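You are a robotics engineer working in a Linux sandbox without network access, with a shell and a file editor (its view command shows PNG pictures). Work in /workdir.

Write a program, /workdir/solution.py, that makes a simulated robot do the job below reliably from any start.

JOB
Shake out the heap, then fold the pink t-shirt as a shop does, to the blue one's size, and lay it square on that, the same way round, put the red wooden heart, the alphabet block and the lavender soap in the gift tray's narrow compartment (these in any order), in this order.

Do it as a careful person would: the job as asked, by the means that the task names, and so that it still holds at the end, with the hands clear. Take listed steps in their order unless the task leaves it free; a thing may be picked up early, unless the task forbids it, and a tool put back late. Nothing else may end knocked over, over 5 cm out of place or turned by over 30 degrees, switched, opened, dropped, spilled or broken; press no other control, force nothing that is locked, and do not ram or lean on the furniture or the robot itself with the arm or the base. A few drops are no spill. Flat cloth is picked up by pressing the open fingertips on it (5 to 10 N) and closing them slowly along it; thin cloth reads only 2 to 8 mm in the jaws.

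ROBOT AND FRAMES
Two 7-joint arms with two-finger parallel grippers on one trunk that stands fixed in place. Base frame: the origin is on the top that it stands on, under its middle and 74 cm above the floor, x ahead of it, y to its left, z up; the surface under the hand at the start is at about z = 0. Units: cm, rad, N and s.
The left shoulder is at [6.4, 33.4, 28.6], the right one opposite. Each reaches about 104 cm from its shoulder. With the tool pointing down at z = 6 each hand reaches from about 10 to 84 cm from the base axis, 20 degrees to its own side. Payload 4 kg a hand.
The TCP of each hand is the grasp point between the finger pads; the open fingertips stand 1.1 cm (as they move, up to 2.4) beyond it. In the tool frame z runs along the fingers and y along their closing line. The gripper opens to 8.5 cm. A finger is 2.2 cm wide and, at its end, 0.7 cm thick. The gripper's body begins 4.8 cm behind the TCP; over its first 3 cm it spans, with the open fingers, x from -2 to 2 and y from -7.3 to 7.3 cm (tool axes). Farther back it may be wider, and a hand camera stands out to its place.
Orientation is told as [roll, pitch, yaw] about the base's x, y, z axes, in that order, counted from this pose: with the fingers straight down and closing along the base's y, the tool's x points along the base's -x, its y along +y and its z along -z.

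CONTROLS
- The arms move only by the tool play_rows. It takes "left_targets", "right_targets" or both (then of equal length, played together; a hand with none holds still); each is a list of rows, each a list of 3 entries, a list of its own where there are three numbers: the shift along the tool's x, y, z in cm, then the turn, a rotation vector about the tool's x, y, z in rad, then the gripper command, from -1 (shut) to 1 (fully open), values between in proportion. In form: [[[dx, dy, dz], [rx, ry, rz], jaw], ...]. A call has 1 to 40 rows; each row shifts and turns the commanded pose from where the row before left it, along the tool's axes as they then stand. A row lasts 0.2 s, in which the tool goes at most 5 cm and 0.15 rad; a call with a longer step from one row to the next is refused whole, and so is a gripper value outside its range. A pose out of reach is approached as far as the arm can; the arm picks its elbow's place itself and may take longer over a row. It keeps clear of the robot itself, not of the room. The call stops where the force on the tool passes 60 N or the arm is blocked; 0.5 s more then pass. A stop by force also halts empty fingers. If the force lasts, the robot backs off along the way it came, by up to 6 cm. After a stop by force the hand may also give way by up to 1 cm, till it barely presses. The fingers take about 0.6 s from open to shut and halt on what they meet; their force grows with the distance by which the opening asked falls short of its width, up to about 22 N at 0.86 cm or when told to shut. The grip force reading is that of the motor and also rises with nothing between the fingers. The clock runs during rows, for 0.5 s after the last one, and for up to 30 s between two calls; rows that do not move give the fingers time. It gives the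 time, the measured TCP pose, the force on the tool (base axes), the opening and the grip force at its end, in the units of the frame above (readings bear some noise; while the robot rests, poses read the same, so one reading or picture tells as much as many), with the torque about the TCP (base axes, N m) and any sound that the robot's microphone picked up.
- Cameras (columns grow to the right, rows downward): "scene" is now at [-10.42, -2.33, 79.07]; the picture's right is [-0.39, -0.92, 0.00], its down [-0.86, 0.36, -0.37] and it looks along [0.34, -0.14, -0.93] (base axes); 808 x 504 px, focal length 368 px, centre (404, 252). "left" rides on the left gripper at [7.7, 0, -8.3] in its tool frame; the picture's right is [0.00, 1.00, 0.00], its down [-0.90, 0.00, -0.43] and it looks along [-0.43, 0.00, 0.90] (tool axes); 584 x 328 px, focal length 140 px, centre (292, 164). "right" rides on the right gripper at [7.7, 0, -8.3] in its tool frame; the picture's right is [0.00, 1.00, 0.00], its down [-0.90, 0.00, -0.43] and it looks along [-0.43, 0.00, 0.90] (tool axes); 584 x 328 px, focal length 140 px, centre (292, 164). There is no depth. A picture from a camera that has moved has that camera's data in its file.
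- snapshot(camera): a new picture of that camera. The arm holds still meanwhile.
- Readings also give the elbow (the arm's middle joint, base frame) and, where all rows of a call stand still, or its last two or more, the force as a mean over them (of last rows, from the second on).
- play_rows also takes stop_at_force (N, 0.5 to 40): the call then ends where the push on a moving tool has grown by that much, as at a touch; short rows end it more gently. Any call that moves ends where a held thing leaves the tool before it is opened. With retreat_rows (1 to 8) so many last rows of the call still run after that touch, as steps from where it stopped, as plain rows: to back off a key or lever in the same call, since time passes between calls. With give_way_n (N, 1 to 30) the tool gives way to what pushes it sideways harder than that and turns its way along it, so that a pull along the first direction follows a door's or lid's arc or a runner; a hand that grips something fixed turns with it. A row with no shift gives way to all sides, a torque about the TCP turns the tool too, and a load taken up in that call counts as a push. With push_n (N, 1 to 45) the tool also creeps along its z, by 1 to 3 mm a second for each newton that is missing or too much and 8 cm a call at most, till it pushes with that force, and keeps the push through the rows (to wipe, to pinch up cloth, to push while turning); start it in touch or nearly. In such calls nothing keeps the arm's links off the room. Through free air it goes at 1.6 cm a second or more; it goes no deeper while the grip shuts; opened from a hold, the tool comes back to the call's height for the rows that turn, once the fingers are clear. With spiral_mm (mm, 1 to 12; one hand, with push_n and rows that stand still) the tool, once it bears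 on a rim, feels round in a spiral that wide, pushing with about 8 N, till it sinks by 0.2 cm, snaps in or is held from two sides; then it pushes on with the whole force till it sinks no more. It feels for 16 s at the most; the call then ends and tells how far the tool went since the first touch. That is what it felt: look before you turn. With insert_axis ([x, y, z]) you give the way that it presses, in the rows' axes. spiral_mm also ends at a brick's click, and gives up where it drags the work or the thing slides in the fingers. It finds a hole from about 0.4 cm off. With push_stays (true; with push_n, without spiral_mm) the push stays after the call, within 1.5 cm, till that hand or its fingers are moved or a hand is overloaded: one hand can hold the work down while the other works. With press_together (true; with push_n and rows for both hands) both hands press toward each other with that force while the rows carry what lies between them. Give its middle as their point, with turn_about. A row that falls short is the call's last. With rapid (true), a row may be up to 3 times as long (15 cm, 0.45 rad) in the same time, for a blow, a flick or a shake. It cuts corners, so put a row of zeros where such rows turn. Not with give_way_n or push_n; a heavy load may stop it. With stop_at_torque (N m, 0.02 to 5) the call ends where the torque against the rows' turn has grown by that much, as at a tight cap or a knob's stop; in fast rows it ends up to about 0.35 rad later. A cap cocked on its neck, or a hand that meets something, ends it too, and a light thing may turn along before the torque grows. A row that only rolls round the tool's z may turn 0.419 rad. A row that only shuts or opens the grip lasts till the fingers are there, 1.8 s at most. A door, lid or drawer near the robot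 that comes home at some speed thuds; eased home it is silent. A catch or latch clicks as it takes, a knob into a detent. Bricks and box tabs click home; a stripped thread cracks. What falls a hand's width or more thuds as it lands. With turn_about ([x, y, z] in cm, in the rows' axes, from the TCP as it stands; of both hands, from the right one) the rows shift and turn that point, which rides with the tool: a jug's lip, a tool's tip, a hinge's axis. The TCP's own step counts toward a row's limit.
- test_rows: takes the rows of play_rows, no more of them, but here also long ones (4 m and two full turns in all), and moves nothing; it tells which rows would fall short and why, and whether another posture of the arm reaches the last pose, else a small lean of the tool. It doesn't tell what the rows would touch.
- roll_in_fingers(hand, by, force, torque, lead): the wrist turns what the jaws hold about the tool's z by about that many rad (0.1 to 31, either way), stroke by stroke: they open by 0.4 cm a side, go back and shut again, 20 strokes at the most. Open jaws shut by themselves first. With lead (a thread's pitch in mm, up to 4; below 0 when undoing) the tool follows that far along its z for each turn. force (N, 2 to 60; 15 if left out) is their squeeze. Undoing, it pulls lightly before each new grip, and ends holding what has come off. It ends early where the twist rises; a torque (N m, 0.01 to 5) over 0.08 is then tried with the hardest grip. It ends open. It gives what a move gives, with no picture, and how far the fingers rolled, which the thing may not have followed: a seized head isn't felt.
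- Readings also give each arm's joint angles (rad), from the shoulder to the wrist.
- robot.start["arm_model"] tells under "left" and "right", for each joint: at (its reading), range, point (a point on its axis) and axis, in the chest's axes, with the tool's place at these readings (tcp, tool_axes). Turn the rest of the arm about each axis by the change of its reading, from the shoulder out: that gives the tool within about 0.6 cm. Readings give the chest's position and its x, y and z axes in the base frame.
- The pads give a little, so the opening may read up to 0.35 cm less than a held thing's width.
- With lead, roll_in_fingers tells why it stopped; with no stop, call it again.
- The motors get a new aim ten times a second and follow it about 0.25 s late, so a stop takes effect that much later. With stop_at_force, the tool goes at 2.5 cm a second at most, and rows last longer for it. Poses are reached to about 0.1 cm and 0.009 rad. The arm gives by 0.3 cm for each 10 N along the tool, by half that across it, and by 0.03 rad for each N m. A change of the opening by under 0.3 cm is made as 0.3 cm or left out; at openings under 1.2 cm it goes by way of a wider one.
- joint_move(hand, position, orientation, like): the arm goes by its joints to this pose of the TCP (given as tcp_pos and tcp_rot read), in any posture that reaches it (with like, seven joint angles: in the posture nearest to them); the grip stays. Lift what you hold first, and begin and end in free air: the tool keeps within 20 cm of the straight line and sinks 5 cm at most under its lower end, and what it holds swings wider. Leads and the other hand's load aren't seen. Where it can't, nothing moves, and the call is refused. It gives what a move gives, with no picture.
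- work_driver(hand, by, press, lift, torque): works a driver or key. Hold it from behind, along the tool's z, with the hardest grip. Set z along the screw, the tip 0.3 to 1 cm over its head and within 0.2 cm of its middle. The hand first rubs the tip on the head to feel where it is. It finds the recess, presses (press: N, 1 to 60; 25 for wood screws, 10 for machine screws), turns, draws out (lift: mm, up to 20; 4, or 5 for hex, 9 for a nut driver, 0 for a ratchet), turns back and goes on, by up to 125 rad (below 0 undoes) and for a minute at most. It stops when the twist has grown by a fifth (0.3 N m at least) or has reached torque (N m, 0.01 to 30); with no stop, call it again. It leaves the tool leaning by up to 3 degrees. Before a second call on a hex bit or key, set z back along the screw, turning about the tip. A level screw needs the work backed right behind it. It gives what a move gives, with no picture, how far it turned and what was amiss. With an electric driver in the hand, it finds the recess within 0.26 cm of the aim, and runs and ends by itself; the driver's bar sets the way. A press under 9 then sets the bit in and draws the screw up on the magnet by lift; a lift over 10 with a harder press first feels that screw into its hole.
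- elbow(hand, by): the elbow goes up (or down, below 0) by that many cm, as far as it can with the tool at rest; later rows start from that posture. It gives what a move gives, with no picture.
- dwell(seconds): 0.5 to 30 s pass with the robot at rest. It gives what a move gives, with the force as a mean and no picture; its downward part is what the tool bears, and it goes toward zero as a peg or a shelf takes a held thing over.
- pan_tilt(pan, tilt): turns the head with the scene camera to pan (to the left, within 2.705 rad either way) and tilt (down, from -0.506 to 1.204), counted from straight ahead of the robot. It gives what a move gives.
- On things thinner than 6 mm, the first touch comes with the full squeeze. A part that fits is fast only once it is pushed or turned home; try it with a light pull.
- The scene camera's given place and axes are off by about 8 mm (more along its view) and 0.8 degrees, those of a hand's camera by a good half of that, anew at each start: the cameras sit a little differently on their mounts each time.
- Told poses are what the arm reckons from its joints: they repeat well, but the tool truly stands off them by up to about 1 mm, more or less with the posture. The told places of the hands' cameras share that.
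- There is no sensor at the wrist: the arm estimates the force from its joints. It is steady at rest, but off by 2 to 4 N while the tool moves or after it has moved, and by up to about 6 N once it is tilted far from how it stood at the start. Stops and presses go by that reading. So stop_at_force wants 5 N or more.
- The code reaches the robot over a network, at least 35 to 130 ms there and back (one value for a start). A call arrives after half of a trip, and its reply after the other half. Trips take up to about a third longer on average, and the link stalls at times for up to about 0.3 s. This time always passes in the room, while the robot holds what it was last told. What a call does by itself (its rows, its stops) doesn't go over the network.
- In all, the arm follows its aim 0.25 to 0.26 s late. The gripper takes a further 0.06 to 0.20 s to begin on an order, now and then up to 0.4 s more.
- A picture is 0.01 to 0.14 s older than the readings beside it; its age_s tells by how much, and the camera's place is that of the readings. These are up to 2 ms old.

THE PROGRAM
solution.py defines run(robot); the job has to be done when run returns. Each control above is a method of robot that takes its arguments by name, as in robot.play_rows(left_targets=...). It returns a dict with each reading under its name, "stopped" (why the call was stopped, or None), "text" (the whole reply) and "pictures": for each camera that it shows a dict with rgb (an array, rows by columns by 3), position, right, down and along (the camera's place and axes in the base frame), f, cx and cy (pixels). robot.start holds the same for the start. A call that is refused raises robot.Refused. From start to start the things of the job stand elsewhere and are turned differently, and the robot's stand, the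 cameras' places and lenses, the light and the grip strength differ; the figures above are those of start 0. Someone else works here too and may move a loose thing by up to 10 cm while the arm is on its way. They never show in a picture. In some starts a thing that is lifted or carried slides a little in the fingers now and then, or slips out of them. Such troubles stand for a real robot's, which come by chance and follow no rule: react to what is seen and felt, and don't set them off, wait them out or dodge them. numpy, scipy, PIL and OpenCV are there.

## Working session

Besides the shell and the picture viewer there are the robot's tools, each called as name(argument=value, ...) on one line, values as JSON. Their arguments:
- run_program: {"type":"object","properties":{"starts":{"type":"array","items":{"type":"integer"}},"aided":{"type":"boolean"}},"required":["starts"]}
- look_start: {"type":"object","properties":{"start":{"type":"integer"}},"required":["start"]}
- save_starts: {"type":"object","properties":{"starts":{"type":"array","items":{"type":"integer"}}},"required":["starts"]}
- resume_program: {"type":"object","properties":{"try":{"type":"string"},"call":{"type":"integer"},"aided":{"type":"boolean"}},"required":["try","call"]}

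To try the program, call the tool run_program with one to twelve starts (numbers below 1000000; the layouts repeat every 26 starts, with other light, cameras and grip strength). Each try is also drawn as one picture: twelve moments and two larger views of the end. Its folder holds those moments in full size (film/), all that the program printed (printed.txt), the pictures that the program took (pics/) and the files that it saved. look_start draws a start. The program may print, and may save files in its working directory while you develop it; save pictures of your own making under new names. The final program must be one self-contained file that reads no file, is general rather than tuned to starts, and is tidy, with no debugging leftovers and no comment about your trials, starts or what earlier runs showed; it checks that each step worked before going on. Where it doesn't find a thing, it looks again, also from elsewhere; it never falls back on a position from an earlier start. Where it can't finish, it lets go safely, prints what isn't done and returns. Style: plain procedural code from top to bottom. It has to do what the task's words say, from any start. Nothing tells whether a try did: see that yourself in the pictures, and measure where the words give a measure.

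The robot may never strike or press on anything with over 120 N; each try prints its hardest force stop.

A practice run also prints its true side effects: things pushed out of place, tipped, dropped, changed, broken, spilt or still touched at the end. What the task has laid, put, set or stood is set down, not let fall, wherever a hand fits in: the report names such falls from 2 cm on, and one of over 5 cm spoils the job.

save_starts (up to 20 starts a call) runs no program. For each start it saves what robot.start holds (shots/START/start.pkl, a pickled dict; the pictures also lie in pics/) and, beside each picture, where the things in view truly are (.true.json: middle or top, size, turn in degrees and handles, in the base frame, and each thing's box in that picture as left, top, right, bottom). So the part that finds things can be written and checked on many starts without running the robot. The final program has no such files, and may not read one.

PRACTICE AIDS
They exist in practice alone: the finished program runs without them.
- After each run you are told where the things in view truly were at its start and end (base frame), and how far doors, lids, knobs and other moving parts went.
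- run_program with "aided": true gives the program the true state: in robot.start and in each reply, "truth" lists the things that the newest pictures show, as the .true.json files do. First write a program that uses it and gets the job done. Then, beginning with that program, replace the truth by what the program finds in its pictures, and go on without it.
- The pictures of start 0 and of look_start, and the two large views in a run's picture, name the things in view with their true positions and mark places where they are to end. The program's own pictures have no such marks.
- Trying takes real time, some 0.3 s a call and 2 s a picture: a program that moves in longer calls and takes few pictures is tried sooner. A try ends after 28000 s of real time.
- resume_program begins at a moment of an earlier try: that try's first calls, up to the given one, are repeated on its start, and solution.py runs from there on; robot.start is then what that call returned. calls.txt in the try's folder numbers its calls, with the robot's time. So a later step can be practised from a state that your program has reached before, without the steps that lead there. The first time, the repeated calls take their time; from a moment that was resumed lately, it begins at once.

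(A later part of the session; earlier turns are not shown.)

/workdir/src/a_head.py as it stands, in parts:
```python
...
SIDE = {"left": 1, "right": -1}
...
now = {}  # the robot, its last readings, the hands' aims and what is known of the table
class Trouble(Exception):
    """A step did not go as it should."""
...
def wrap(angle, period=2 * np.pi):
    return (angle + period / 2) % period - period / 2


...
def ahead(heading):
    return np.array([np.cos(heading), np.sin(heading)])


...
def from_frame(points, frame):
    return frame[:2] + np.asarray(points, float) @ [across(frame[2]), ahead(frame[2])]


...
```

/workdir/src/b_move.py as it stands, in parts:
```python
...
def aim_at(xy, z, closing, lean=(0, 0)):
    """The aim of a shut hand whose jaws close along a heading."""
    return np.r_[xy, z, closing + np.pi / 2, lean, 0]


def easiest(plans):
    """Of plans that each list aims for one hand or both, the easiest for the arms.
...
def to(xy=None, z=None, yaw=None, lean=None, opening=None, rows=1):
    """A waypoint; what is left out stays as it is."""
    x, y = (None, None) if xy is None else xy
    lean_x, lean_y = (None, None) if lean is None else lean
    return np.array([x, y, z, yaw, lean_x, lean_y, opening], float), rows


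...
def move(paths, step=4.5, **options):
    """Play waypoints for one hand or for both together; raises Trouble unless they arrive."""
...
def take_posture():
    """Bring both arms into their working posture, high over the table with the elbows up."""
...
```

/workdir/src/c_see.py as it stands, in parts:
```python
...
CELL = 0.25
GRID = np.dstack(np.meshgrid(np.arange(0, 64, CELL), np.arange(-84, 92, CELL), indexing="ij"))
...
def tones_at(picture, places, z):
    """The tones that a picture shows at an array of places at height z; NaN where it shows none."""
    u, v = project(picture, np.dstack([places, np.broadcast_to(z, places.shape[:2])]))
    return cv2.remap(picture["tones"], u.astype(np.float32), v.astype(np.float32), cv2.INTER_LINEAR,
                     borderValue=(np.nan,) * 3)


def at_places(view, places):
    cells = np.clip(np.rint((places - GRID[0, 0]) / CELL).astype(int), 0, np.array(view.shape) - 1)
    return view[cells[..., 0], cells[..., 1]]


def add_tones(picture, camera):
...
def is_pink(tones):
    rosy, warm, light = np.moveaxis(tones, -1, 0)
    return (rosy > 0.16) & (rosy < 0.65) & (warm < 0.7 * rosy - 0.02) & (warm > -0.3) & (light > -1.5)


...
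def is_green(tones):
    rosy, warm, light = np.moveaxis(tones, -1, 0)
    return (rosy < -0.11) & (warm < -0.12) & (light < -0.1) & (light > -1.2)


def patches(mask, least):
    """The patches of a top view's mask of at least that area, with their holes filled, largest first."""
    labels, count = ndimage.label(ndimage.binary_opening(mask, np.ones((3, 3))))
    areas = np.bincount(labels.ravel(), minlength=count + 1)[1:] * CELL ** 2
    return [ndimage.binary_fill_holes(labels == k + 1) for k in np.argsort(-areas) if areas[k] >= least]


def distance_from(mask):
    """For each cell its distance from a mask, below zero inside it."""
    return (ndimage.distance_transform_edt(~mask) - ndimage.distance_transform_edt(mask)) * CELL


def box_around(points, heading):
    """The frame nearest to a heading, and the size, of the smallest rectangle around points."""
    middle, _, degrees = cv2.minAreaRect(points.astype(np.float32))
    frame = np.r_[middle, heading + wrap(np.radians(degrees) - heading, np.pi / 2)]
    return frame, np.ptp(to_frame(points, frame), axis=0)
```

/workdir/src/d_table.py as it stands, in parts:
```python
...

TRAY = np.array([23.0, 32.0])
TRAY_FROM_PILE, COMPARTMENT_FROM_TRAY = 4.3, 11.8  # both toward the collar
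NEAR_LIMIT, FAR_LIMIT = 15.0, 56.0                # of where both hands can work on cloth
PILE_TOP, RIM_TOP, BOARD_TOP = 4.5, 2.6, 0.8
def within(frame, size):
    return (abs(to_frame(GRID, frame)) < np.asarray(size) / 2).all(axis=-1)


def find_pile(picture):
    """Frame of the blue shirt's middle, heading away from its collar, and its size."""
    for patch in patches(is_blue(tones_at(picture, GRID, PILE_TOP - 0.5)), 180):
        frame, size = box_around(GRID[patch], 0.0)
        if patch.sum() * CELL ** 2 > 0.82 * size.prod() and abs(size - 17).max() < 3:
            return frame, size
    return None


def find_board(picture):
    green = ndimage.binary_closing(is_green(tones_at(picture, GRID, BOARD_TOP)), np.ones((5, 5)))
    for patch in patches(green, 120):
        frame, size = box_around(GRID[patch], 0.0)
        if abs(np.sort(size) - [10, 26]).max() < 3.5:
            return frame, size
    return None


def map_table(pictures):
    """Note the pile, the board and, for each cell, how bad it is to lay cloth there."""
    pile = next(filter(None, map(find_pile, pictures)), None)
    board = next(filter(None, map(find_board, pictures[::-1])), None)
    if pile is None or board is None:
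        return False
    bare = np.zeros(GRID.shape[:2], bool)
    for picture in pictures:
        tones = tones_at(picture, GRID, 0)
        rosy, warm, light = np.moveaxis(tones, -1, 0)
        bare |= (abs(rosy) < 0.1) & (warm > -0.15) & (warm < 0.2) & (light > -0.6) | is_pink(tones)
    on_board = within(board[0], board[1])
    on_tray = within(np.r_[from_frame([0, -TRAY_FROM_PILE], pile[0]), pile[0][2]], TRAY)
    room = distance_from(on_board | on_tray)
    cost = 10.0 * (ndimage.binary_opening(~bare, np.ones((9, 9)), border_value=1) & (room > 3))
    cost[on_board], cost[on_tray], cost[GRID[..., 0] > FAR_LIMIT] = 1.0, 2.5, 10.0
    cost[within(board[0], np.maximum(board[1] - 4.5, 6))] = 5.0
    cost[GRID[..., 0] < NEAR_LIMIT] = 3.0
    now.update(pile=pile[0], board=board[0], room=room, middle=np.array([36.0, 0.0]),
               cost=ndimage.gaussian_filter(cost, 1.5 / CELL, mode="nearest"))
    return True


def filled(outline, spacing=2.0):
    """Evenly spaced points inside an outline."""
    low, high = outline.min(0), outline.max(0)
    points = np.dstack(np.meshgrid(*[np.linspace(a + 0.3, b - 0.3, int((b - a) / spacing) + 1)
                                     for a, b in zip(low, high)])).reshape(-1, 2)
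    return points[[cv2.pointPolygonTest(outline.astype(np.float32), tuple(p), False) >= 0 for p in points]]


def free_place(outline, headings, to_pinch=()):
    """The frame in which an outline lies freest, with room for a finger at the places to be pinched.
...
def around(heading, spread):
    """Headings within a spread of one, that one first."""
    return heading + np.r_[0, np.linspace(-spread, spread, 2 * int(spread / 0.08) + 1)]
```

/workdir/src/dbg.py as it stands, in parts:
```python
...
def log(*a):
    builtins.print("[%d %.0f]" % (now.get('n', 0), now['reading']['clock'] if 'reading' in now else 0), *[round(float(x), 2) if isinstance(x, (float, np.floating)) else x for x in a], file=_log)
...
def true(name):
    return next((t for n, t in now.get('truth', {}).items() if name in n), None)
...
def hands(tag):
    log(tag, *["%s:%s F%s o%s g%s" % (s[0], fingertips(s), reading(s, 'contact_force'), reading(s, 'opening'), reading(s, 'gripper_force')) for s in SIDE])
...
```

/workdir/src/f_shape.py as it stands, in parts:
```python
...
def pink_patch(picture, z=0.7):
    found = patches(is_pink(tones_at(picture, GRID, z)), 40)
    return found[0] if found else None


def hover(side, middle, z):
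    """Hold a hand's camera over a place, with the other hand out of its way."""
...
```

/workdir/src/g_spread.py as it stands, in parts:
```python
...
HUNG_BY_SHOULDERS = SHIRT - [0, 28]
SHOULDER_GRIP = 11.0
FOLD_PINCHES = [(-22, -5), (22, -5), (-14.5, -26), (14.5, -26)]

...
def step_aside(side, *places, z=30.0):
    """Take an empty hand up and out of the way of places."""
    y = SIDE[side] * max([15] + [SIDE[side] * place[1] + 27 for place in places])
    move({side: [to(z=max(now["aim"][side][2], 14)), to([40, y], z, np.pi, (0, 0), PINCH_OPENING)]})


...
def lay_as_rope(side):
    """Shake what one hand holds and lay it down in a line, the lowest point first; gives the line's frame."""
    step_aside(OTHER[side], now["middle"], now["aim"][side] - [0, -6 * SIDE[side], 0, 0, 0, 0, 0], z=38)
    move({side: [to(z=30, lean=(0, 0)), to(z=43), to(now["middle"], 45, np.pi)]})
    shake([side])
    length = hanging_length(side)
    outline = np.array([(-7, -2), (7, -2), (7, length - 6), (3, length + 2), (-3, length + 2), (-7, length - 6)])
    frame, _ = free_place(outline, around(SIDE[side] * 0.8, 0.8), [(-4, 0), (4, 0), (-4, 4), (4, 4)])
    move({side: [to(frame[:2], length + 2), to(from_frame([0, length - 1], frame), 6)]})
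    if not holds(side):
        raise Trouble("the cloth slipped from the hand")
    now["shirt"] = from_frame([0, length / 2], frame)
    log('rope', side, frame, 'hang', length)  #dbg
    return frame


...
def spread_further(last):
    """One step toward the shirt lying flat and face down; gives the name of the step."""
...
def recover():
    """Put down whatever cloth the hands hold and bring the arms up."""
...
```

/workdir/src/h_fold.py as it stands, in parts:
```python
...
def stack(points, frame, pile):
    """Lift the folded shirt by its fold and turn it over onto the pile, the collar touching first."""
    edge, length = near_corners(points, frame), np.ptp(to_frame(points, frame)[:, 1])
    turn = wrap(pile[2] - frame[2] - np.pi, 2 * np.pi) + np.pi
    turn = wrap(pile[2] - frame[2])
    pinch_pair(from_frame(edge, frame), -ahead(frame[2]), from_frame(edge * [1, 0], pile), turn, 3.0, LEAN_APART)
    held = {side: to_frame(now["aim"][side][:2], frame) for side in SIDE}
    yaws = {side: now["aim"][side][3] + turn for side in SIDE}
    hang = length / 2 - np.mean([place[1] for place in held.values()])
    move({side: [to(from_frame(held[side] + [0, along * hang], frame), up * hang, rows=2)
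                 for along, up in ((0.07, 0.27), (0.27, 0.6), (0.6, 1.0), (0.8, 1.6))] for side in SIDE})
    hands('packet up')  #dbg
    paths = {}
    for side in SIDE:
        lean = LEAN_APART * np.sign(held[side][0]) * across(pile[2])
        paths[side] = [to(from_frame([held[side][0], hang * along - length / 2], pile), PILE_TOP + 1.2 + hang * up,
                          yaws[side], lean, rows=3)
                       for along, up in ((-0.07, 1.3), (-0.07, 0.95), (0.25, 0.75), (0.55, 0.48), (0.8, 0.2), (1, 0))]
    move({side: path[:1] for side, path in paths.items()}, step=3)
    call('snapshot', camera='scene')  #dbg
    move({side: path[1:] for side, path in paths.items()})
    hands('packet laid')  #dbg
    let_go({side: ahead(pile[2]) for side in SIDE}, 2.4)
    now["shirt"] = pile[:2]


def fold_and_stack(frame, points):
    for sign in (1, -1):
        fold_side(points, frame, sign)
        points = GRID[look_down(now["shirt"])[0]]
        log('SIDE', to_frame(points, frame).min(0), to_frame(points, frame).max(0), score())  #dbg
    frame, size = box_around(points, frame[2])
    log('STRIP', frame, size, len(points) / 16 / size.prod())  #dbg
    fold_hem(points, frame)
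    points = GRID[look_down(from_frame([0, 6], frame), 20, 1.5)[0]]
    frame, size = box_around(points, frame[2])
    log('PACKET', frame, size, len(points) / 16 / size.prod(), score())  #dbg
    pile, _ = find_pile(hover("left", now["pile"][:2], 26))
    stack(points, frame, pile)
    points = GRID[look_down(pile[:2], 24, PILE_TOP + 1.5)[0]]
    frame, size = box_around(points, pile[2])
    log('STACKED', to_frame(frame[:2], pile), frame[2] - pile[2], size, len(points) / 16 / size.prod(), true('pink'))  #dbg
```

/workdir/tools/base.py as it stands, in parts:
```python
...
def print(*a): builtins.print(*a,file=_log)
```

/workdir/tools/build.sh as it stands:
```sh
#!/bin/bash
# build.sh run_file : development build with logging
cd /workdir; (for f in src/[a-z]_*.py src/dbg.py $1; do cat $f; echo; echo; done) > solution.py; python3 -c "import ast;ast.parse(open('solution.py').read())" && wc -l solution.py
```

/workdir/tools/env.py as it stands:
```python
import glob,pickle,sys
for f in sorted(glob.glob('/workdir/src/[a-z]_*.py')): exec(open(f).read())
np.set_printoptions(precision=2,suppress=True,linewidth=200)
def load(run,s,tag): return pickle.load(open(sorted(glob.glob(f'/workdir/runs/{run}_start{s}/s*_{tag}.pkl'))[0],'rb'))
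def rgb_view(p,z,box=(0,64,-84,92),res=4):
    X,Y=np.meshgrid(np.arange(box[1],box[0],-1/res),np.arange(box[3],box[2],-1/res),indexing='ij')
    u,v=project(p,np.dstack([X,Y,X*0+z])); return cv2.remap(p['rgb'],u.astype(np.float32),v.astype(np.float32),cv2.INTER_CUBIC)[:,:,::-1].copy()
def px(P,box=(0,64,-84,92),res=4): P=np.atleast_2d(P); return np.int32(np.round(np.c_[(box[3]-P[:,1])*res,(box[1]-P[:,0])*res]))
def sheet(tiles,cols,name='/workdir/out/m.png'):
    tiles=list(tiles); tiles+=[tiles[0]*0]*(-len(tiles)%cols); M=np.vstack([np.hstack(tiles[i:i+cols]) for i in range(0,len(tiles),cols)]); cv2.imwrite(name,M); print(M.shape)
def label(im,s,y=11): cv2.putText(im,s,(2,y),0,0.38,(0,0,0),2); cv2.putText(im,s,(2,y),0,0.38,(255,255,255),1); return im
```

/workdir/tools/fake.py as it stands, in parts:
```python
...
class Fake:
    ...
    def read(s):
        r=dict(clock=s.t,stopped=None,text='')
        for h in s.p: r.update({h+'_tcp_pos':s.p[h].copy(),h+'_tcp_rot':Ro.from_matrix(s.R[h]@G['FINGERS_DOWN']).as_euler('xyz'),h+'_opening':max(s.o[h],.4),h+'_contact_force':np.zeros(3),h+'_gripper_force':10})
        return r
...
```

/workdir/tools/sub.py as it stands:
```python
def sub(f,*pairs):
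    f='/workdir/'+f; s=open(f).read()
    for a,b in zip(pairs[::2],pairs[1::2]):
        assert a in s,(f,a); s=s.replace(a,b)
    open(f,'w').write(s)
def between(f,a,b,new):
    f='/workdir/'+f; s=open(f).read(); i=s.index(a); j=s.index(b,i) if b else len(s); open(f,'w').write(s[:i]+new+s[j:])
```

View /workdir/out/m.png

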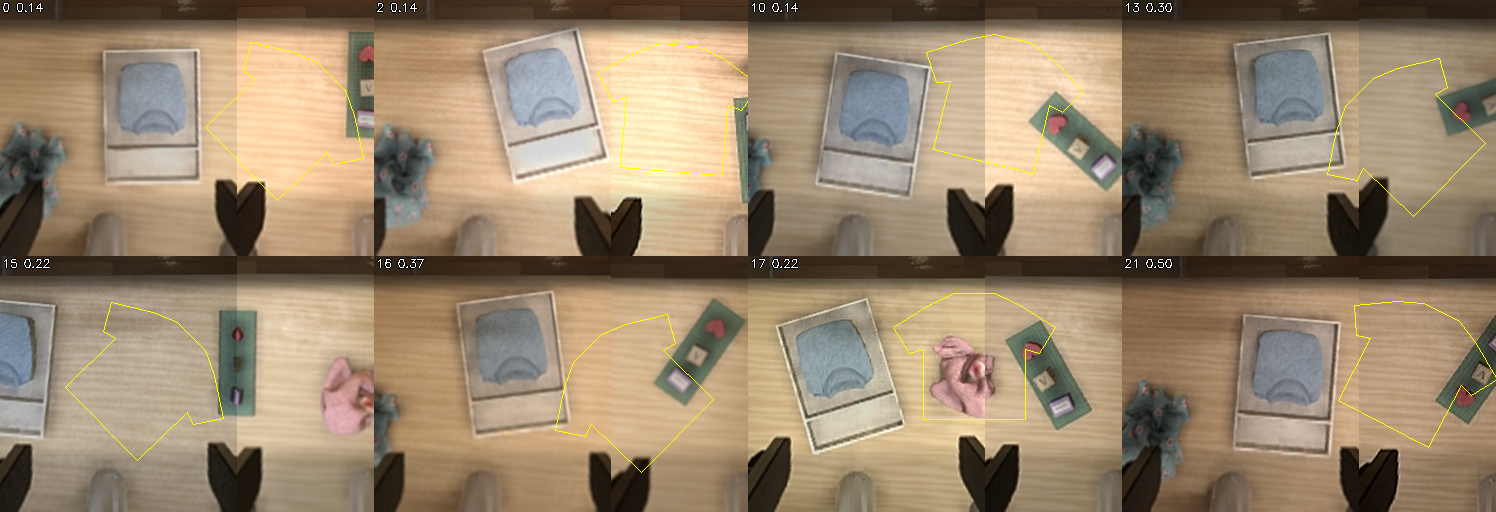

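```bash
cd /workdir; python3 - <<'E'
exec(open('/workdir/tools/sub.py').read())
between('src/d_table.py','def find_board','def filled','''def find_board(picture):
    """Frame of the board's middle, heading along it."""
    green = ndimage.binary_closing(is_green(tones_at(picture, GRID, BOARD_TOP)), np.ones((5, 5)))
    for patch in patches(green, 120):
        frame, size = box_around(GRID[patch], 0.0)
        if abs(np.sort(size) - BOARD).max() < 3.5:
            return frame + [0, 0, np.pi / 2 * (size[0] > size[1])]
    return None


def first_found(find, pictures):
    return next((found for found in map(find, pictures) if found is not None), None)


def survey():
    """Find the pile, the board, the heap and the table's edges, from high up and then from elsewhere."""
    pictures = []
    for x, y in ((44, 30), (36, 16), (40, 46)):
        move({side: [to([x, y * sign], 38)] for side, sign in SIDE.items()})
        pictures += [look(side) for side in SIDE]
        pile = first_found(find_pile, pictures[::2] + pictures[1::2])
        board = first_found(find_board, pictures[1::2] + pictures[::2])
        heaps = [patch for patch in (pink_patch(picture, 3.0) for picture in pictures) if patch is not None]
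        if pile is not None and board is not None and heaps:
            break
    else:
        raise Trouble("the blue shirt, the board or the pink shirt is not in sight")
    bare = np.zeros(GRID.shape[:2], bool)
    for picture in pictures:
        tones = tones_at(picture, GRID, 0)
        rosy, warm, light = np.moveaxis(tones, -1, 0)
        bare |= (abs(rosy) < 0.1) & (warm > -0.15) & (warm < 0.2) & (light > -0.6) | is_pink(tones)
    bare |= within(board, BOARD + 5) | within(tray_of(pile), TRAY + 6)
    off_table = ndimage.binary_opening(~bare, np.ones((9, 9)), border_value=1) | (GRID[..., 0] > FAR_LIMIT)
    heap = np.sum(heaps, axis=0) >= min(len(heaps), 2)
    heap = heap if heap.any() else heaps[0]
    now.update(pile=pile, board=board, board_home=board, off_table=off_table, heap=heap, shirt=GRID[heap].mean(0))


def map_table(board):
    """Note for each cell the room to the nearest thing, and how bad it is to lay cloth there."""
    on_board, on_tray = within(board, BOARD), within(tray_of(now["pile"]), TRAY)
    cost = 10.0 * now["off_table"]
    cost[on_board], cost[on_tray], cost[within(board, BOARD - 4)] = 1.0, 2.5, 5.0
    cost[GRID[..., 0] < NEAR_LIMIT] = 3.0
    now.update(room=distance_from(on_board | on_tray), cost=ndimage.gaussian_filter(cost, 1.5 / CELL, mode="nearest"))


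''')
sub('src/d_table.py','TRAY = np.array([23.0, 32.0])','TRAY, BOARD = np.array([23.0, 32.0]), np.array([10.0, 26.0])',
'''def find_pile(picture):
    """Frame of the blue shirt's middle, heading away from its collar, and its size."""''','''def tray_of(pile):
    return np.r_[from_frame([0, -TRAY_FROM_PILE], pile), pile[2]]


def find_pile(picture):
    """Frame of the blue shirt's middle, heading away from its collar."""''','''            return frame, size
    return None


def find_board''','''            return frame
    return None


def find_board''','15.0, 56.0','15.0, 55.0')
sub('src/g_spread.py','[(-22, -5), (22, -5), (-14.5, -26), (14.5, -26)]','[(sign * x, y) for sign in (-1, 1) for x, y in ((22, -5), (17, -5), (14.5, -26))]')
sub('src/h_fold.py','pile, _ = find_pile(','pile = find_pile(','''    turn = wrap(pile[2] - frame[2] - np.pi, 2 * np.pi) + np.pi\n''','')
E
cat > src/i_board.py <<'E'
# ---------------------------------------------------------------- making room

def places_for_board():
    """Frames to which the board could be slid without leaving the table or meeting anything."""
    room = distance_from(now["off_table"] | now["heap"] | within(tray_of(now["pile"]), TRAY) | (GRID[..., 0] < 14))
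    points = from_frame(filled(np.array([(-1, -1), (1, -1), (1, 1), (-1, 1)]) * BOARD / 2), now["board"])
    least = min(at_places(room, points).min(), 2.0)
    for way, distance in itertools.product(np.arange(12) * np.pi / 6, (7, 13)):
        path = np.outer(np.linspace(0, distance, 6), ahead(way))
        if at_places(room, points + path[:, None]).min() >= least - 0.3:
            yield now["board"] + np.r_[path[-1], 0]


def choose_work_place():
    """Choose where to fold; gives the frame where the board should lie meanwhile."""
    def rate(board):
        map_table(board)
        shift = np.linalg.norm(board - now["board"])
        return free_place(HUNG_BY_SHOULDERS, [0, -0.3, 0.3], FOLD_PINCHES)[1] + (0.04 + 0.002 * shift) * (shift > 0)

    now["middle"] = np.array([36.0, np.clip(now["pile"][1] - 36, -8, 8)])
    return min([now["board"], *places_for_board()], key=rate)


def settle_work_place():
    map_table(now["board"])
    now["place"], cost = free_place(HUNG_BY_SHOULDERS, around(0, 0.4), FOLD_PINCHES)
    now["middle"] = from_frame([0, -12], now["place"])
    log('place', now['place'], cost)  #dbg


def slide_board(goal):
    """Press two fingertips on the board, one on each side of its middle, and slide it; tells if it got there."""
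    for attempt in range(4):
        side = "left" if now["board"][1] > 10 else "right"
        board = find_board(hover(side, now["board"][:2], 22 + 4 * attempt))
        if board is None:
            continue
        now["board"], turn = board, wrap(goal[2] - board[2], np.pi)
        log('board', board, goal, true('green board'))  #dbg
        if np.linalg.norm(goal[:2] - board[:2]) < 1.8 and abs(turn) < 0.15:
            return True
        aim = easiest([{side: [aim_at(board[:2], 1, board[2] + np.pi / 2)]}])[1][side][0]
        move({side: [to(aim[:2], 9, aim[3], opening=7.0), to(z=4)]})
        if move({side: [to(z=0.6)]}, stop_at_force=6) is None:
            move({side: [to(rows=3), to(goal[:2], yaw=aim[3] + turn)]}, step=1.0, push_n=6)
            now["board"] = goal
        move({side: [to(z=12)]})
    return False
E
cat > tools/t2.py <<'E'
exec(open('/workdir/tools/env.py').read()); import time
tiles=[]; log=lambda *a:None; move=lambda *a,**k:None
for s in (0,2,4,6,8,10,13,14,15,16,17,21):
    pics,truth,_=load('015',s,'survey'); now['tint']={}
    look=lambda side:add_tones(pics[side=='right'],side); survey(); L,R=pics[:2]; t0=time.time()
    g=choose_work_place(); d=g-now['board']; now['board']=g; settle_work_place(); f=now['place']
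    im=np.where((GRID[::-1,::-1,1:]>0),rgb_view(L,0),rgb_view(R,0)); im=(im*(1-0.06*now['cost'][::-1,::-1,None])).astype(np.uint8)
    cv2.polylines(im,[px(from_frame(HUNG_BY_SHOULDERS,f))],True,(0,255,255),1); print(s,d,f,at_places(now['room'],from_frame(FOLD_PINCHES,f)).round(1),round(time.time()-t0,1),now['shirt']-truth['pink baby t-shirt']['centre'][:2])
    cv2.polylines(im,[px(from_frame(np.array([(-1,-1),(1,-1),(1,1),(-1,1)])*BOARD/2,g))],True,(0,255,0),1)
    tiles.append(label(im[:,130:-110].copy(),'%d'%s))
sheet(tiles,4)
E
python3 tools/t2.py
```

```text
0 [  0. -13.   0.] [ 47.26 -14.98  -0.08] [ 3.5  8.5  9.2  3.8  8.8 16.2] 1.1 [1.37 5.33]
2 [ 0. -7.  0.] [ 48.3 -18.    0. ] [2.8 7.6 7.5 3.5 4.4 6.2] 0.6 [-1.3   0.47]
4 [0. 0. 0.] [48.26  0.98  0.08] [ 3.   7.9 15.7  6.2  4.7  6.1] 1.2 [-0.58  1.23]
6 [0. 0. 0.] [47.33  0.79  0.4 ] [ 3.5  8.1 17.2  4.5  4.3  7.5] 0.8 [0.86 1.3 ]
8 [ -6.5  -11.26   0.  ] [48.3 12.   0. ] [ 5.6 10.5 15.4  3.9  5.5  9.7] 0.8 [0.15 0.55]
10 [0. 0. 0.] [49.94 -6.92 -0.24] [2.2 4.  4.6 5.2 3.  6.9] 0.6 [0.21 0.72]
13 [ 6.06 -3.5   0.  ] [ 43.94 -17.92  -0.24] [ 2.9  7.8  3.8  6.5  3.8 21.2] 0.9 [0.85 1.08]
14 [0. 0. 0.] [47.26 13.98  0.08] [ 6.6 11.5 12.7  4.2  4.8  4.5] 0.7 [-0.22  0.71]
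15 [  0. -13.   0.] [47.3 18.   0. ] [ 6.5 11.5 14.   3.8  8.8 11.5] 0.8 [0.75 1.28]
16 [ -6.5  -11.26   0.  ] [49.26 -8.98 -0.08] [1.5 6.4 4.5 2.2 6.6 3.4] 0.9 [0.03 0.3 ]
17 [  0. -13.   0.] [47.67  0.87  0.32] [ 4.3  9.3 15.4  3.9  4.9  5.3] 0.5 [0.3  0.49]
21 [ -6.5  -11.26   0.  ] [ 48.67 -16.87  -0.32] [3.  5.7 3.2 3.7 8.5 8. ] 0.9 [1.9  3.57]
(768, 1856, 3)
```

View /workdir/out/m.png

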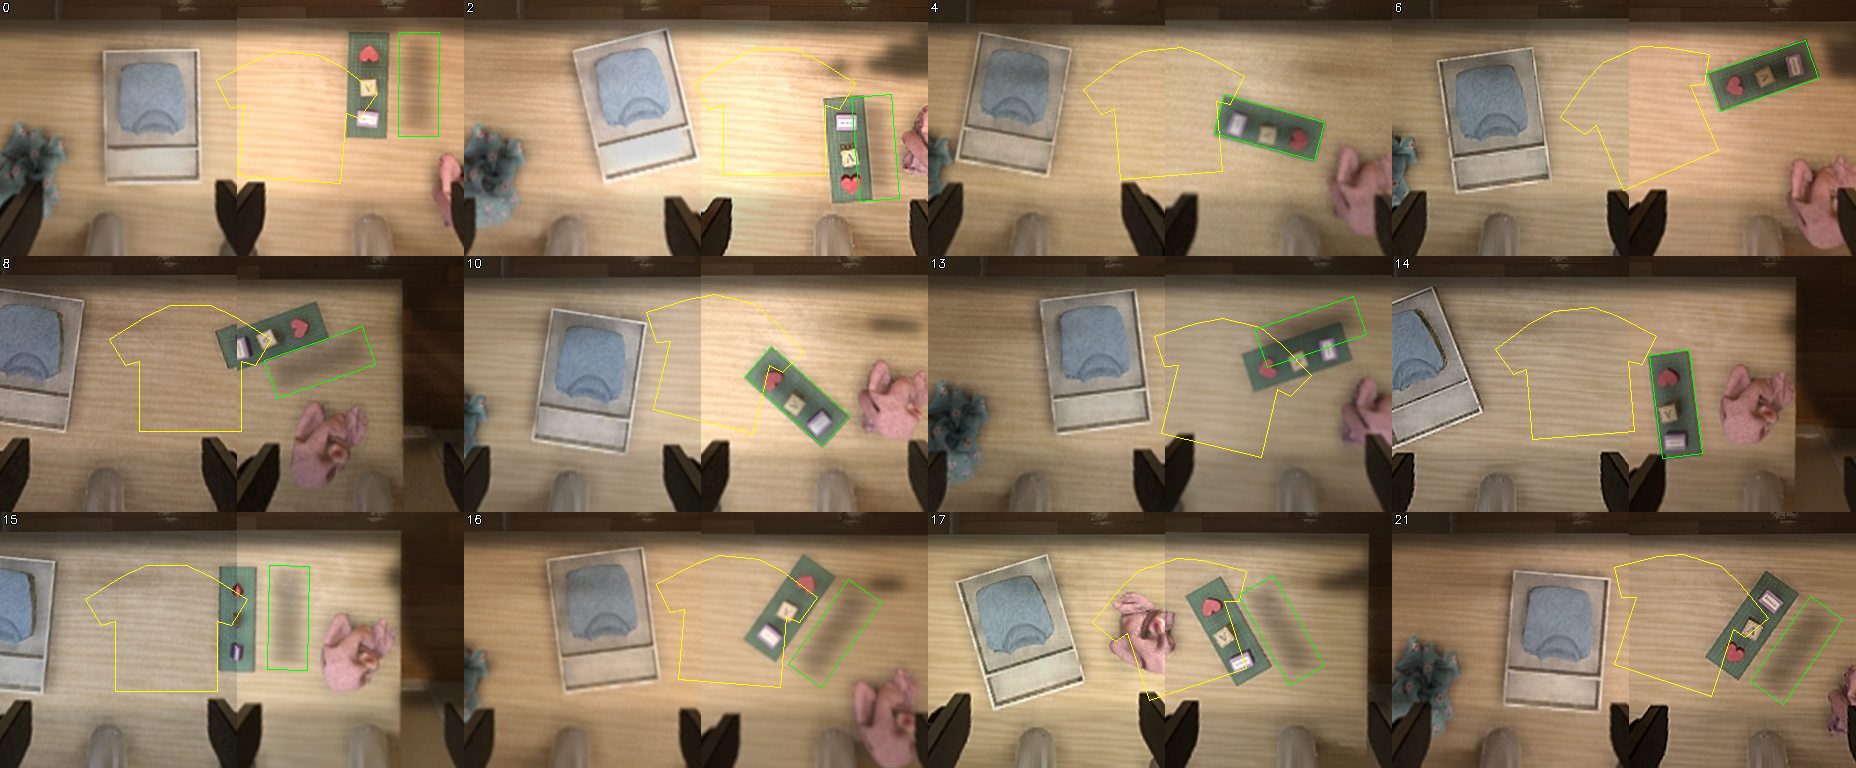

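```bash
cd /workdir; python3 - <<'E'
exec(open('/workdir/tools/sub.py').read())
sub('src/d_table.py','(abs(rosy) < 0.1) & (warm > -0.15)','(abs(rosy) < 0.12) & (warm > -0.33)')
sub('src/i_board.py','(7, 13)','(7, 12, 17)')
sub('src/g_spread.py','''now["aim"][side] - [0, -6 * SIDE[side], 0, 0, 0, 0, 0]''','''now["aim"][side]''')
E
python3 tools/t2.py | cut -c1-110
cat > tools/r1.py <<'E'
def run(robot):
    now.update(robot=robot, reading=robot.start, aim={}, tint={}); t0=time.time()
    take_posture(); survey(); log('map', now['pile'], now['board'], now['shirt'])
    goal=choose_work_place()
    if np.any(goal!=now['board']): log('slid',slide_board(goal))
    settle_work_place()
    last='start'
    for k in range(9):
        try:
            last=spread_further(last); log('DID',last)
            if last=='flat':
                fold_and_stack(*now['flat']); break
        except Trouble as e:
            log('TROUBLE',e); hands('at'); recover()
            if last=='flat': break
            last='trouble'
        if now['reading']['clock']>300: break
    print(last,k,'clock',round(now['reading']['clock']),'wall',round(time.time()-t0))
E
tools/build.sh tools/r1.py; python3 tools/fake.py 4 T 20 0 0 2>&1 | tail -3 | cut -c1-170
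```

```text
0 [  0. -17.   0.] [ 47.3 -15.    0. ] [ 3.8  8.8 11.2  7.2 12.2 17.1] 1.4 [1.37 5.33]
2 [ 0. -7.  0.] [ 48.3 -18.    0. ] [2.8 7.6 7.5 3.5 4.4 6.2] 0.7 [-1.3   0.47]
4 [0. 0. 0.] [48.26  0.98  0.08] [ 3.   7.9 15.7  6.2  4.7  6.1] 1.4 [-0.58  1.23]
6 [0. 0. 0.] [47.33  0.79  0.4 ] [ 3.5  8.1 17.2  4.5  4.3  7.5] 1.0 [0.86 1.3 ]
8 [ -6.   -10.39   0.  ] [47.26 12.98  0.08] [ 5.5 10.3 16.8  4.1  5.5  8.7] 1.1 [0.15 0.55]
10 [0. 0. 0.] [49.94 -6.92 -0.24] [2.2 4.  4.6 5.2 3.  6.9] 0.8 [0.21 0.72]
13 [  6.   -10.39   0.  ] [ 45.33 -20.79  -0.4 ] [ 6.8 11.2  2.8  6.   2.9 22.3] 1.2 [0.85 1.08]
14 [0. 0. 0.] [47.26 13.98  0.08] [ 6.6 11.5 12.7  4.2  4.8  4.5] 1.0 [-0.22  0.71]
15 [ -8.5  -14.72   0.  ] [47.14 12.96  0.16] [12.5 17.5 23.3  3.8  5.8  3.8] 1.0 [0.75 1.28]
16 [ -6.   -10.39   0.  ] [49.26 -8.98 -0.08] [1.5 6.4 4.5 1.2 5.6 3.3] 1.1 [0.03 0.3 ]
17 [  0. -12.   0.] [47.67  1.87  0.32] [ 3.3  8.3 14.5  3.9  4.9  5.3] 0.6 [0.3  0.49]
21 [  0. -17.   0.] [ 47.3 -19.    0. ] [ 3.8  8.7 13.3  3.8  7.9  7. ] 1.1 [1.9  3.57]
(768, 1856, 3)
1097 solution.py
  File "<string>", line 996, in fold_and_stack
  File "<string>", line 962, in stack
TypeError: 'NoneType' object is not subscriptable
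```

run_program(starts=[0,1,4,5,8,10,13,15,16,17], aided=true)

```text
start 0: the program ran to its end; ended at 315 s after 172 calls; force stops 0; side effects: gift board was pushed out of place; picture: runs/017_start0/film.png
truly, at the start (base frame, cm): pink baby t-shirt middle [16.9, -55.7, 3.4], its own corners (two of the hem, then the upper outer ends) [[21.4, -51.5, 0.2], [18.5, -53.4, 0.2], [8.5, -51.1, 0.6], [21.1, -64.6, 0.1]], the middle of its top edge [9.2, -60.6, 0.8], 23% lying open; red wooden heart middle [50.1, -32.4, 1.7], turned 88.0 degrees; gift tray's narrow compartment top [23.6, 22.1, 0.5], turned 91.0 degrees; alphabet block middle [42.4, -32.2, 2.6], turned 94.0 degrees; lavender soap middle [34.8, -32.0, 1.9], turned 83.0 degrees; small green board middle [42.4, -32.2, 0.4], turned 88.0 degrees; folded blue baby t-shirt middle [39.7, 22.6, 3.5], turned 92.0 degrees
truly, at the end (base frame, cm): pink baby t-shirt middle [34.0, -16.4, 0.5], its own corners (two of the hem, then the upper outer ends) [[47.1, -32.3, 0.2], [24.2, -34.7, 1.1], [19.6, -9.9, 0.1], [46.4, -9.1, 0.6]], the middle of its top edge [32.3, -0.9, 0.2], 89% lying open; red wooden heart middle [50.1, -46.0, 1.7], turned 70.0 degrees; gift tray's narrow compartment top [23.6, 22.1, 0.5], turned 91.0 degrees; alphabet block middle [41.4, -47.3, 2.6], turned 71.0 degrees; small green board middle [42.8, -43.4, 0.4], turned 70.0 degrees
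hem 6 clock 314 wall 1086

start 1: the program crashed; ended at 28 s after 12 calls; force stops 0; side effects: gift board was pushed out of place; picture: runs/017_start1/film.png
truly, at the start (base frame, cm): pink baby t-shirt middle [29.6, 0.7, 3.4], its own corners (two of the hem, then the upper outer ends) [[25.7, 5.5, 0.2], [27.4, 2.4, 0.2], [24.5, -7.3, 0.6], [38.6, 4.4, 0.1]], the middle of its top edge [33.9, -7.3, 0.8], 23% lying open; red wooden heart middle [37.5, -19.0, 1.7], turned 86.0 degrees; gift tray's narrow compartment top [17.6, 36.6, 0.5], turned 94.0 degrees; alphabet block middle [29.8, -18.4, 2.6], turned 92.0 degrees; lavender soap middle [22.2, -17.9, 1.9], turned 81.0 degrees; small green board middle [29.8, -18.4, 0.4], turned 86.0 degrees
truly, at the end (base frame, cm): pink baby t-shirt middle [29.6, 0.7, 3.4], its own corners (two of the hem, then the upper outer ends) [[25.7, 5.5, 0.2], [27.4, 2.4, 0.2], [24.5, -7.3, 0.6], [38.6, 4.4, 0.1]], the middle of its top edge [33.9, -7.3, 0.8], 23% lying open; red wooden heart middle [38.5, -29.4, 1.7], turned 89.0 degrees; gift tray's narrow compartment top [17.6, 36.6, 0.5], turned 94.0 degrees; alphabet block middle [30.8, -29.3, 2.6], turned 95.0 degrees; lavender soap middle [23.2, -29.2, 1.9], turned 84.0 degrees; small green board middle [30.8, -29.3, 0.4], turned 89.0 degrees; folded blue baby t-shirt middle [33.7, 37.8, 3.5], turned 94.0 degrees; folded yellow baby t-shirt middle [33.1, 37.6, 1.5], turned 93.0 degrees; white gift tray middle [29.4, 37.4, 1.3], turned 94.0 degrees
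Traceback (most recent call last):
  File "solution.py", line 1082, in run
    if np.any(goal!=now['board']): log('slid',slide_board(goal))
                                              ~~~~~~~~~~~^^^^^^
  File "solution.py", line 1049, in slide_board
    move({side: [to(z=12)]})
    ~~~~^^^^^^^^^^^^^^^^^^^^
  File "solution.py", line 236, in move
    raise Trouble(stopped or "a hand fell short by %.0f cm" % short)
<run_path>.Trouble: stopped in row 2 (right hand): the held thing left the tool; the commanded pose is now the measured one

start 4: the program ran to its end; ended at 359 s after 203 calls; force stops 0; side effects: none; picture: runs/017_start4/film.png
truly, at the start (base frame, cm): pink baby t-shirt middle [18.7, -47.8, 3.4], its own corners (two of the hem, then the upper outer ends) [[23.8, -44.4, 0.2], [20.7, -45.9, 0.2], [11.2, -42.0, 0.6], [21.5, -57.3, 0.1]], the middle of its top edge [10.4, -51.5, 0.8], 23% lying open; red wooden heart middle [30.0, -33.1, 1.7], turned -15.0 degrees; gift tray's narrow compartment top [27.2, 39.5, 0.5], turned 80.0 degrees; alphabet block middle [32.0, -25.6, 2.6], turned -9.0 degrees; lavender soap middle [33.9, -18.2, 1.9], turned -20.0 degrees; small green board middle [32.0, -25.6, 0.4], turned -15.0 degrees
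truly, at the end (base frame, cm): pink baby t-shirt middle [45.0, -0.8, 1.5], its own corners (two of the hem, then the upper outer ends) [[51.1, -1.6, 3.2], [51.3, 3.0, 2.1], [46.4, -5.6, 1.5], [45.3, 2.9, 1.0]], the middle of its top edge [52.2, 2.4, 0.2], 24% lying open; red wooden heart middle [30.0, -33.1, 1.7], turned -15.0 degrees; gift tray's narrow compartment top [27.2, 39.5, 0.5], turned 80.0 degrees; alphabet block middle [32.0, -25.6, 2.6], turned -9.0 degrees; lavender soap middle [33.9, -18.2, 1.9], turned -20.0 degrees; small green board middle [32.0, -25.6, 0.4], turned -15.0 degrees; folded blue baby t-shirt middle [43.1, 37.0, 3.5], turned 81.0 degrees; folded yellow baby t-shirt middle [42.8, 37.8, 1.5], turned 80.0 degrees; white gift tray middle [38.9, 37.5, 1.3], turned 80.0 degrees
flat 6 clock 359 wall 1488

start 5: the program ran to its end; ended at 259 s after 136 calls; force stops 2, the hardest at 60 N; side effects: none; picture: runs/017_start5/film.png
truly, at the start (base frame, cm): pink baby t-shirt middle [36.3, 6.5, 3.0], its own corners (two of the hem, then the upper outer ends) [[37.8, 3.7, 0.1], [31.5, 1.2, 0.2], [28.6, 3.1, 0.1], [42.5, 11.8, 0.2]], the middle of its top edge [32.7, 5.3, 3.4], 22% lying open; red wooden heart middle [29.0, -21.1, 1.7], turned -84.0 degrees; gift tray's narrow compartment top [21.9, 39.2, 0.5], turned 107.0 degrees; alphabet block middle [36.7, -20.3, 2.6], turned -78.0 degrees; lavender soap middle [44.2, -19.5, 1.9], turned -89.0 degrees; small green board middle [36.7, -20.3, 0.4], turned -84.0 degrees
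truly, at the end (base frame, cm): pink baby t-shirt middle [36.5, 12.8, 0.8], its own corners (two of the hem, then the upper outer ends) [[19.9, 11.1, 0.8], [21.8, 22.1, 0.9], [44.4, 7.9, 1.4], [44.9, 16.2, 2.4]], the middle of its top edge [51.4, 11.6, 0.2], 51% lying open; red wooden heart middle [29.0, -21.1, 1.7], turned -84.0 degrees; gift tray's narrow compartment top [20.9, 34.3, 0.5], turned 111.0 degrees; alphabet block middle [36.7, -20.3, 2.6], turned -78.0 degrees; lavender soap middle [44.2, -19.5, 1.9], turned -89.0 degrees; white gift tray middle [31.9, 38.6, 1.3], turned 111.0 degrees; folded blue baby t-shirt middle [35.9, 40.4, 3.5], turned 111.0 degrees; folded yellow baby t-shirt middle [35.5, 39.7, 1.5], turned 111.0 degrees; small green board middle [36.7, -20.3, 0.4], turned -84.0 degrees
flat 3 clock 258 wall 997

start 8: the program ran to its end; ended at 328 s after 181 calls; force stops 0; side effects: gift board was pushed out of place; picture: runs/017_start8/film.png
truly, at the start (base frame, cm): pink baby t-shirt middle [19.3, -21.9, 3.4], its own corners (two of the hem, then the upper outer ends) [[24.2, -18.2, 0.2], [21.1, -19.8, 0.2], [11.4, -16.4, 0.6], [22.6, -31.1, 0.1]], the middle of its top edge [11.1, -25.9, 0.8], 24% lying open; red wooden heart middle [47.0, -15.8, 1.7], turned 19.0 degrees; gift tray's narrow compartment top [26.7, 53.0, 0.5], turned 82.0 degrees; alphabet block middle [44.4, -8.5, 2.6], turned 25.0 degrees; lavender soap middle [41.9, -1.3, 1.9], turned 14.0 degrees; small green board middle [44.4, -8.5, 0.4], turned 19.0 degrees; folded blue baby t-shirt middle [42.7, 50.9, 3.5], turned 82.0 degrees; folded yellow baby t-shirt middle [42.3, 51.6, 1.5], turned 82.0 degrees
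truly, at the end (base frame, cm): pink baby t-shirt middle [38.3, 11.9, 0.9], its own corners (two of the hem, then the upper outer ends) [[27.3, 27.7, 1.0], [50.6, 27.2, 0.3], [43.3, 8.7, 0.1], [27.9, 2.2, 1.8]], the middle of its top edge [42.4, -0.7, 0.2], 72% lying open; red wooden heart middle [41.4, -25.6, 1.7], turned 17.0 degrees; gift tray's narrow compartment top [26.7, 53.0, 0.5], turned 82.0 degrees; alphabet block middle [38.7, -18.4, 2.6], turned 20.0 degrees; lavender soap middle [37.0, -10.9, 1.9], turned 12.0 degrees; small green board middle [39.1, -18.2, 0.4], turned 17.0 degrees; white gift tray middle [38.4, 51.4, 1.3], turned 82.0 degrees; folded blue baby t-shirt middle [42.7, 50.9, 3.5], turned 82.0 degrees; folded yellow baby t-shirt middle [42.3, 51.6, 1.5], turned 82.0 degrees
corners 3 clock 328 wall 1387

start 10: the program ran to its end; ended at 303 s after 148 calls; force stops 0; side effects: none; picture: runs/017_start10/film.png
truly, at the start (base frame, cm): pink baby t-shirt middle [28.3, -46.7, 3.4], its own corners (two of the hem, then the upper outer ends) [[33.6, -43.7, 0.2], [30.4, -44.9, 0.2], [21.2, -40.3, 0.6], [30.3, -56.4, 0.1]], the middle of its top edge [19.7, -49.7, 0.8], 23% lying open; red wooden heart middle [33.8, -18.1, 1.7], turned 138.0 degrees; gift tray's narrow compartment top [22.1, 30.0, 0.5], turned 81.0 degrees; alphabet block middle [28.6, -23.8, 2.6], turned 144.0 degrees; lavender soap middle [23.5, -29.5, 1.9], turned 133.0 degrees; small green board middle [28.6, -23.8, 0.4], turned 138.0 degrees
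truly, at the end (base frame, cm): pink baby t-shirt middle [35.1, 5.9, 1.1], its own corners (two of the hem, then the upper outer ends) [[48.7, -8.2, 2.0], [49.0, 13.4, 4.1], [30.8, 13.6, 4.2], [26.5, -11.9, 0.8]], the middle of its top edge [20.2, 8.8, 0.2], 74% lying open; red wooden heart middle [33.8, -18.1, 1.7], turned 138.0 degrees; gift tray's narrow compartment top [22.1, 30.0, 0.5], turned 81.0 degrees; alphabet block middle [28.6, -23.8, 2.6], turned 144.0 degrees; lavender soap middle [23.5, -29.5, 1.9], turned 133.0 degrees; white gift tray middle [33.7, 28.2, 1.3], turned 81.0 degrees; folded blue baby t-shirt middle [38.0, 27.7, 3.5], turned 81.0 degrees; folded yellow baby t-shirt middle [37.6, 28.4, 1.5], turned 81.0 degrees; rose-print napkin middle [21.0, 62.3, 1.8], its own corners [[24.1, 55.5, 0.1], [33.5, 64.9, 0.3], [10.0, 65.1, 0.1], [13.5, 54.7, 0.2]], 27% lying open
hem 3 clock 303 wall 1375

start 13: the program ran to its end; ended at 339 s after 183 calls; force stops 0; side effects: gift board was pushed out of place; picture: runs/017_start13/film.png
truly, at the start (base frame, cm): pink baby t-shirt middle [23.9, -51.8, 3.4], its own corners (two of the hem, then the upper outer ends) [[29.7, -49.7, 0.2], [26.3, -50.4, 0.2], [17.9, -44.4, 0.6], [24.5, -61.7, 0.1]], the middle of its top edge [15.0, -53.4, 0.8], 23% lying open; red wooden heart middle [36.0, -25.7, 1.7], turned -162.0 degrees; gift tray's narrow compartment top [26.8, 16.3, 0.5], turned 97.0 degrees; alphabet block middle [38.4, -33.1, 2.6], turned -156.0 degrees; lavender soap middle [40.8, -40.3, 1.9], turned -167.0 degrees; small green board middle [38.4, -33.1, 0.4], turned -162.0 degrees; folded blue baby t-shirt middle [42.7, 18.4, 3.5], turned 97.0 degrees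; folded yellow baby t-shirt middle [42.1, 17.9, 1.5], turned 97.0 degrees; white gift tray middle [38.5, 17.7, 1.3], turned 97.0 degrees
truly, at the end (base frame, cm): pink baby t-shirt middle [32.2, -6.8, 0.9], its own corners (two of the hem, then the upper outer ends) [[42.6, -22.9, 0.2], [50.1, -0.1, 1.1], [24.7, 8.6, 3.5], [21.4, -22.1, 1.7]], the middle of its top edge [32.9, -4.2, 0.6], 65% lying open; red wooden heart middle [42.0, -35.7, 1.7], turned -162.0 degrees; gift tray's narrow compartment top [26.8, 16.3, 0.5], turned 97.0 degrees; white gift tray middle [38.5, 17.7, 1.3], turned 97.0 degrees; small green board middle [44.4, -43.1, 0.4], turned -162.0 degrees; folded blue baby t-shirt middle [42.7, 18.4, 3.5], turned 97.0 degrees; folded yellow baby t-shirt middle [42.1, 17.9, 1.5], turned 97.0 degrees
corners 4 clock 339 wall 1442

start 15: the program ran to its end; ended at 387 s after 202 calls; force stops 0; side effects: gift board was pushed out of place; picture: runs/017_start15/film.png
truly, at the start (base frame, cm): pink baby t-shirt middle [29.4, -29.3, 3.4], its own corners (two of the hem, then the upper outer ends) [[34.4, -25.7, 0.2], [31.3, -27.2, 0.2], [21.6, -23.7, 0.6], [32.5, -38.6, 0.1]], the middle of its top edge [21.2, -33.2, 0.8], 24% lying open; red wooden heart middle [44.7, -0.1, 1.7], turned 89.0 degrees; gift tray's narrow compartment top [25.1, 59.3, 0.5], turned 84.0 degrees; alphabet block middle [36.9, 0.0, 2.6], turned 95.0 degrees; lavender soap middle [29.3, 0.1, 1.9], turned 84.0 degrees; small green board middle [36.9, 0.0, 0.4], turned 89.0 degrees
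truly, at the end (base frame, cm): pink baby t-shirt middle [39.7, 16.9, 0.7], its own corners (two of the hem, then the upper outer ends) [[26.4, 3.1, 0.4], [23.3, 28.0, 1.2], [46.9, 36.5, 1.2], [40.1, -1.1, 0.7]], the middle of its top edge [41.0, 16.6, 0.6], 67% lying open; red wooden heart middle [38.6, -10.4, 1.7], turned 89.0 degrees; alphabet block middle [30.2, -12.7, 2.6], turned 101.0 degrees; lavender soap middle [23.2, -10.0, 1.9], turned 84.0 degrees; folded blue baby t-shirt middle [41.1, 57.8, 3.5], turned 85.0 degrees; small green board middle [30.8, -10.2, 0.4], turned 89.0 degrees; folded yellow baby t-shirt middle [40.7, 58.3, 1.5], turned 84.0 degrees; white gift tray middle [36.8, 58.1, 1.3], turned 84.0 degrees
corners 5 clock 387 wall 1607

start 16: the program ran to its end; ended at 311 s after 175 calls; force stops 0; side effects: gift board was pushed out of place; picture: runs/017_start16/film.png
truly, at the start (base frame, cm): pink baby t-shirt middle [15.8, -45.4, 3.4], its own corners (two of the hem, then the upper outer ends) [[18.8, -40.1, 0.2], [16.6, -42.8, 0.2], [6.4, -43.7, 0.6], [22.6, -52.5, 0.1]], the middle of its top edge [10.0, -52.5, 0.8], 23% lying open; red wooden heart middle [47.0, -26.1, 1.7], turned 55.0 degrees; gift tray's narrow compartment top [26.0, 23.9, 0.5], turned 98.0 degrees; alphabet block middle [40.7, -21.7, 2.6], turned 61.0 degrees; lavender soap middle [34.4, -17.3, 1.9], turned 50.0 degrees; small green board middle [40.7, -21.7, 0.4], turned 55.0 degrees; folded blue baby t-shirt middle [42.0, 26.2, 3.5], turned 98.0 degrees; folded yellow baby t-shirt middle [41.4, 25.6, 1.5], turned 97.0 degrees; white gift tray middle [37.7, 25.5, 1.3], turned 98.0 degrees
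truly, at the end (base frame, cm): pink baby t-shirt middle [42.2, -10.0, 0.7], its own corners (two of the hem, then the upper outer ends) [[26.7, -21.5, 3.6], [25.5, -2.5, 2.1], [49.2, 10.1, 0.3], [45.4, -26.1, 0.5]], the middle of its top edge [52.7, -7.7, 0.2], 77% lying open; red wooden heart middle [42.4, -34.2, 1.7], turned 52.0 degrees; gift tray's narrow compartment top [26.0, 23.9, 0.5], turned 98.0 degrees; alphabet block middle [35.0, -31.0, 2.6], turned 52.0 degrees; lavender soap middle [30.4, -24.6, 1.9], turned 47.0 degrees; small green board middle [36.3, -29.3, 0.4], turned 52.0 degrees; folded blue baby t-shirt middle [42.0, 26.2, 3.5], turned 98.0 degrees; folded yellow baby t-shirt middle [41.4, 25.6, 1.5], turned 97.0 degrees; white gift tray middle [37.7, 25.5, 1.3], turned 98.0 degrees
face down 5 clock 310 wall 1270

start 17: the program ran to its end; ended at 337 s after 183 calls; force stops 0; side effects: gift board was pushed out of place; picture: runs/017_start17/film.png
truly, at the start (base frame, cm): pink baby t-shirt middle [34.6, 5.7, 3.4], its own corners (two of the hem, then the upper outer ends) [[30.7, 10.4, 0.2], [32.4, 7.4, 0.2], [29.5, -2.3, 0.6], [43.6, 9.4, 0.1]], the middle of its top edge [38.9, -2.3, 0.8], 23% lying open; red wooden heart middle [40.9, -12.0, 1.7], turned 120.0 degrees; gift tray's narrow compartment top [23.9, 33.2, 0.5], turned 107.0 degrees; alphabet block middle [34.2, -15.9, 2.6], turned 126.0 degrees; lavender soap middle [27.6, -19.7, 1.9], turned 115.0 degrees; small green board middle [34.2, -15.9, 0.4], turned 120.0 degrees
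truly, at the end (base frame, cm): pink baby t-shirt middle [39.1, 37.5, 6.1], its own corners (two of the hem, then the upper outer ends) [[35.6, 30.9, 4.7], [33.0, 41.5, 5.3], [37.9, 31.9, 6.4], [33.6, 40.1, 6.2]], the middle of its top edge [30.4, 35.9, 3.8], 26% lying open; red wooden heart middle [41.2, -23.7, 1.7], turned 118.0 degrees; gift tray's narrow compartment top [23.9, 33.2, 0.5], turned 107.0 degrees; alphabet block middle [34.4, -27.4, 2.6], turned 124.0 degrees; lavender soap middle [27.7, -31.0, 1.9], turned 113.0 degrees; folded blue baby t-shirt middle [39.3, 38.1, 3.5], turned 107.0 degrees; folded yellow baby t-shirt middle [38.9, 37.4, 1.5], turned 106.0 degrees; white gift tray middle [35.2, 36.6, 1.3], turned 107.0 degrees; small green board middle [34.4, -27.4, 0.4], turned 118.0 degrees
flat 4 clock 337 wall 1336
```

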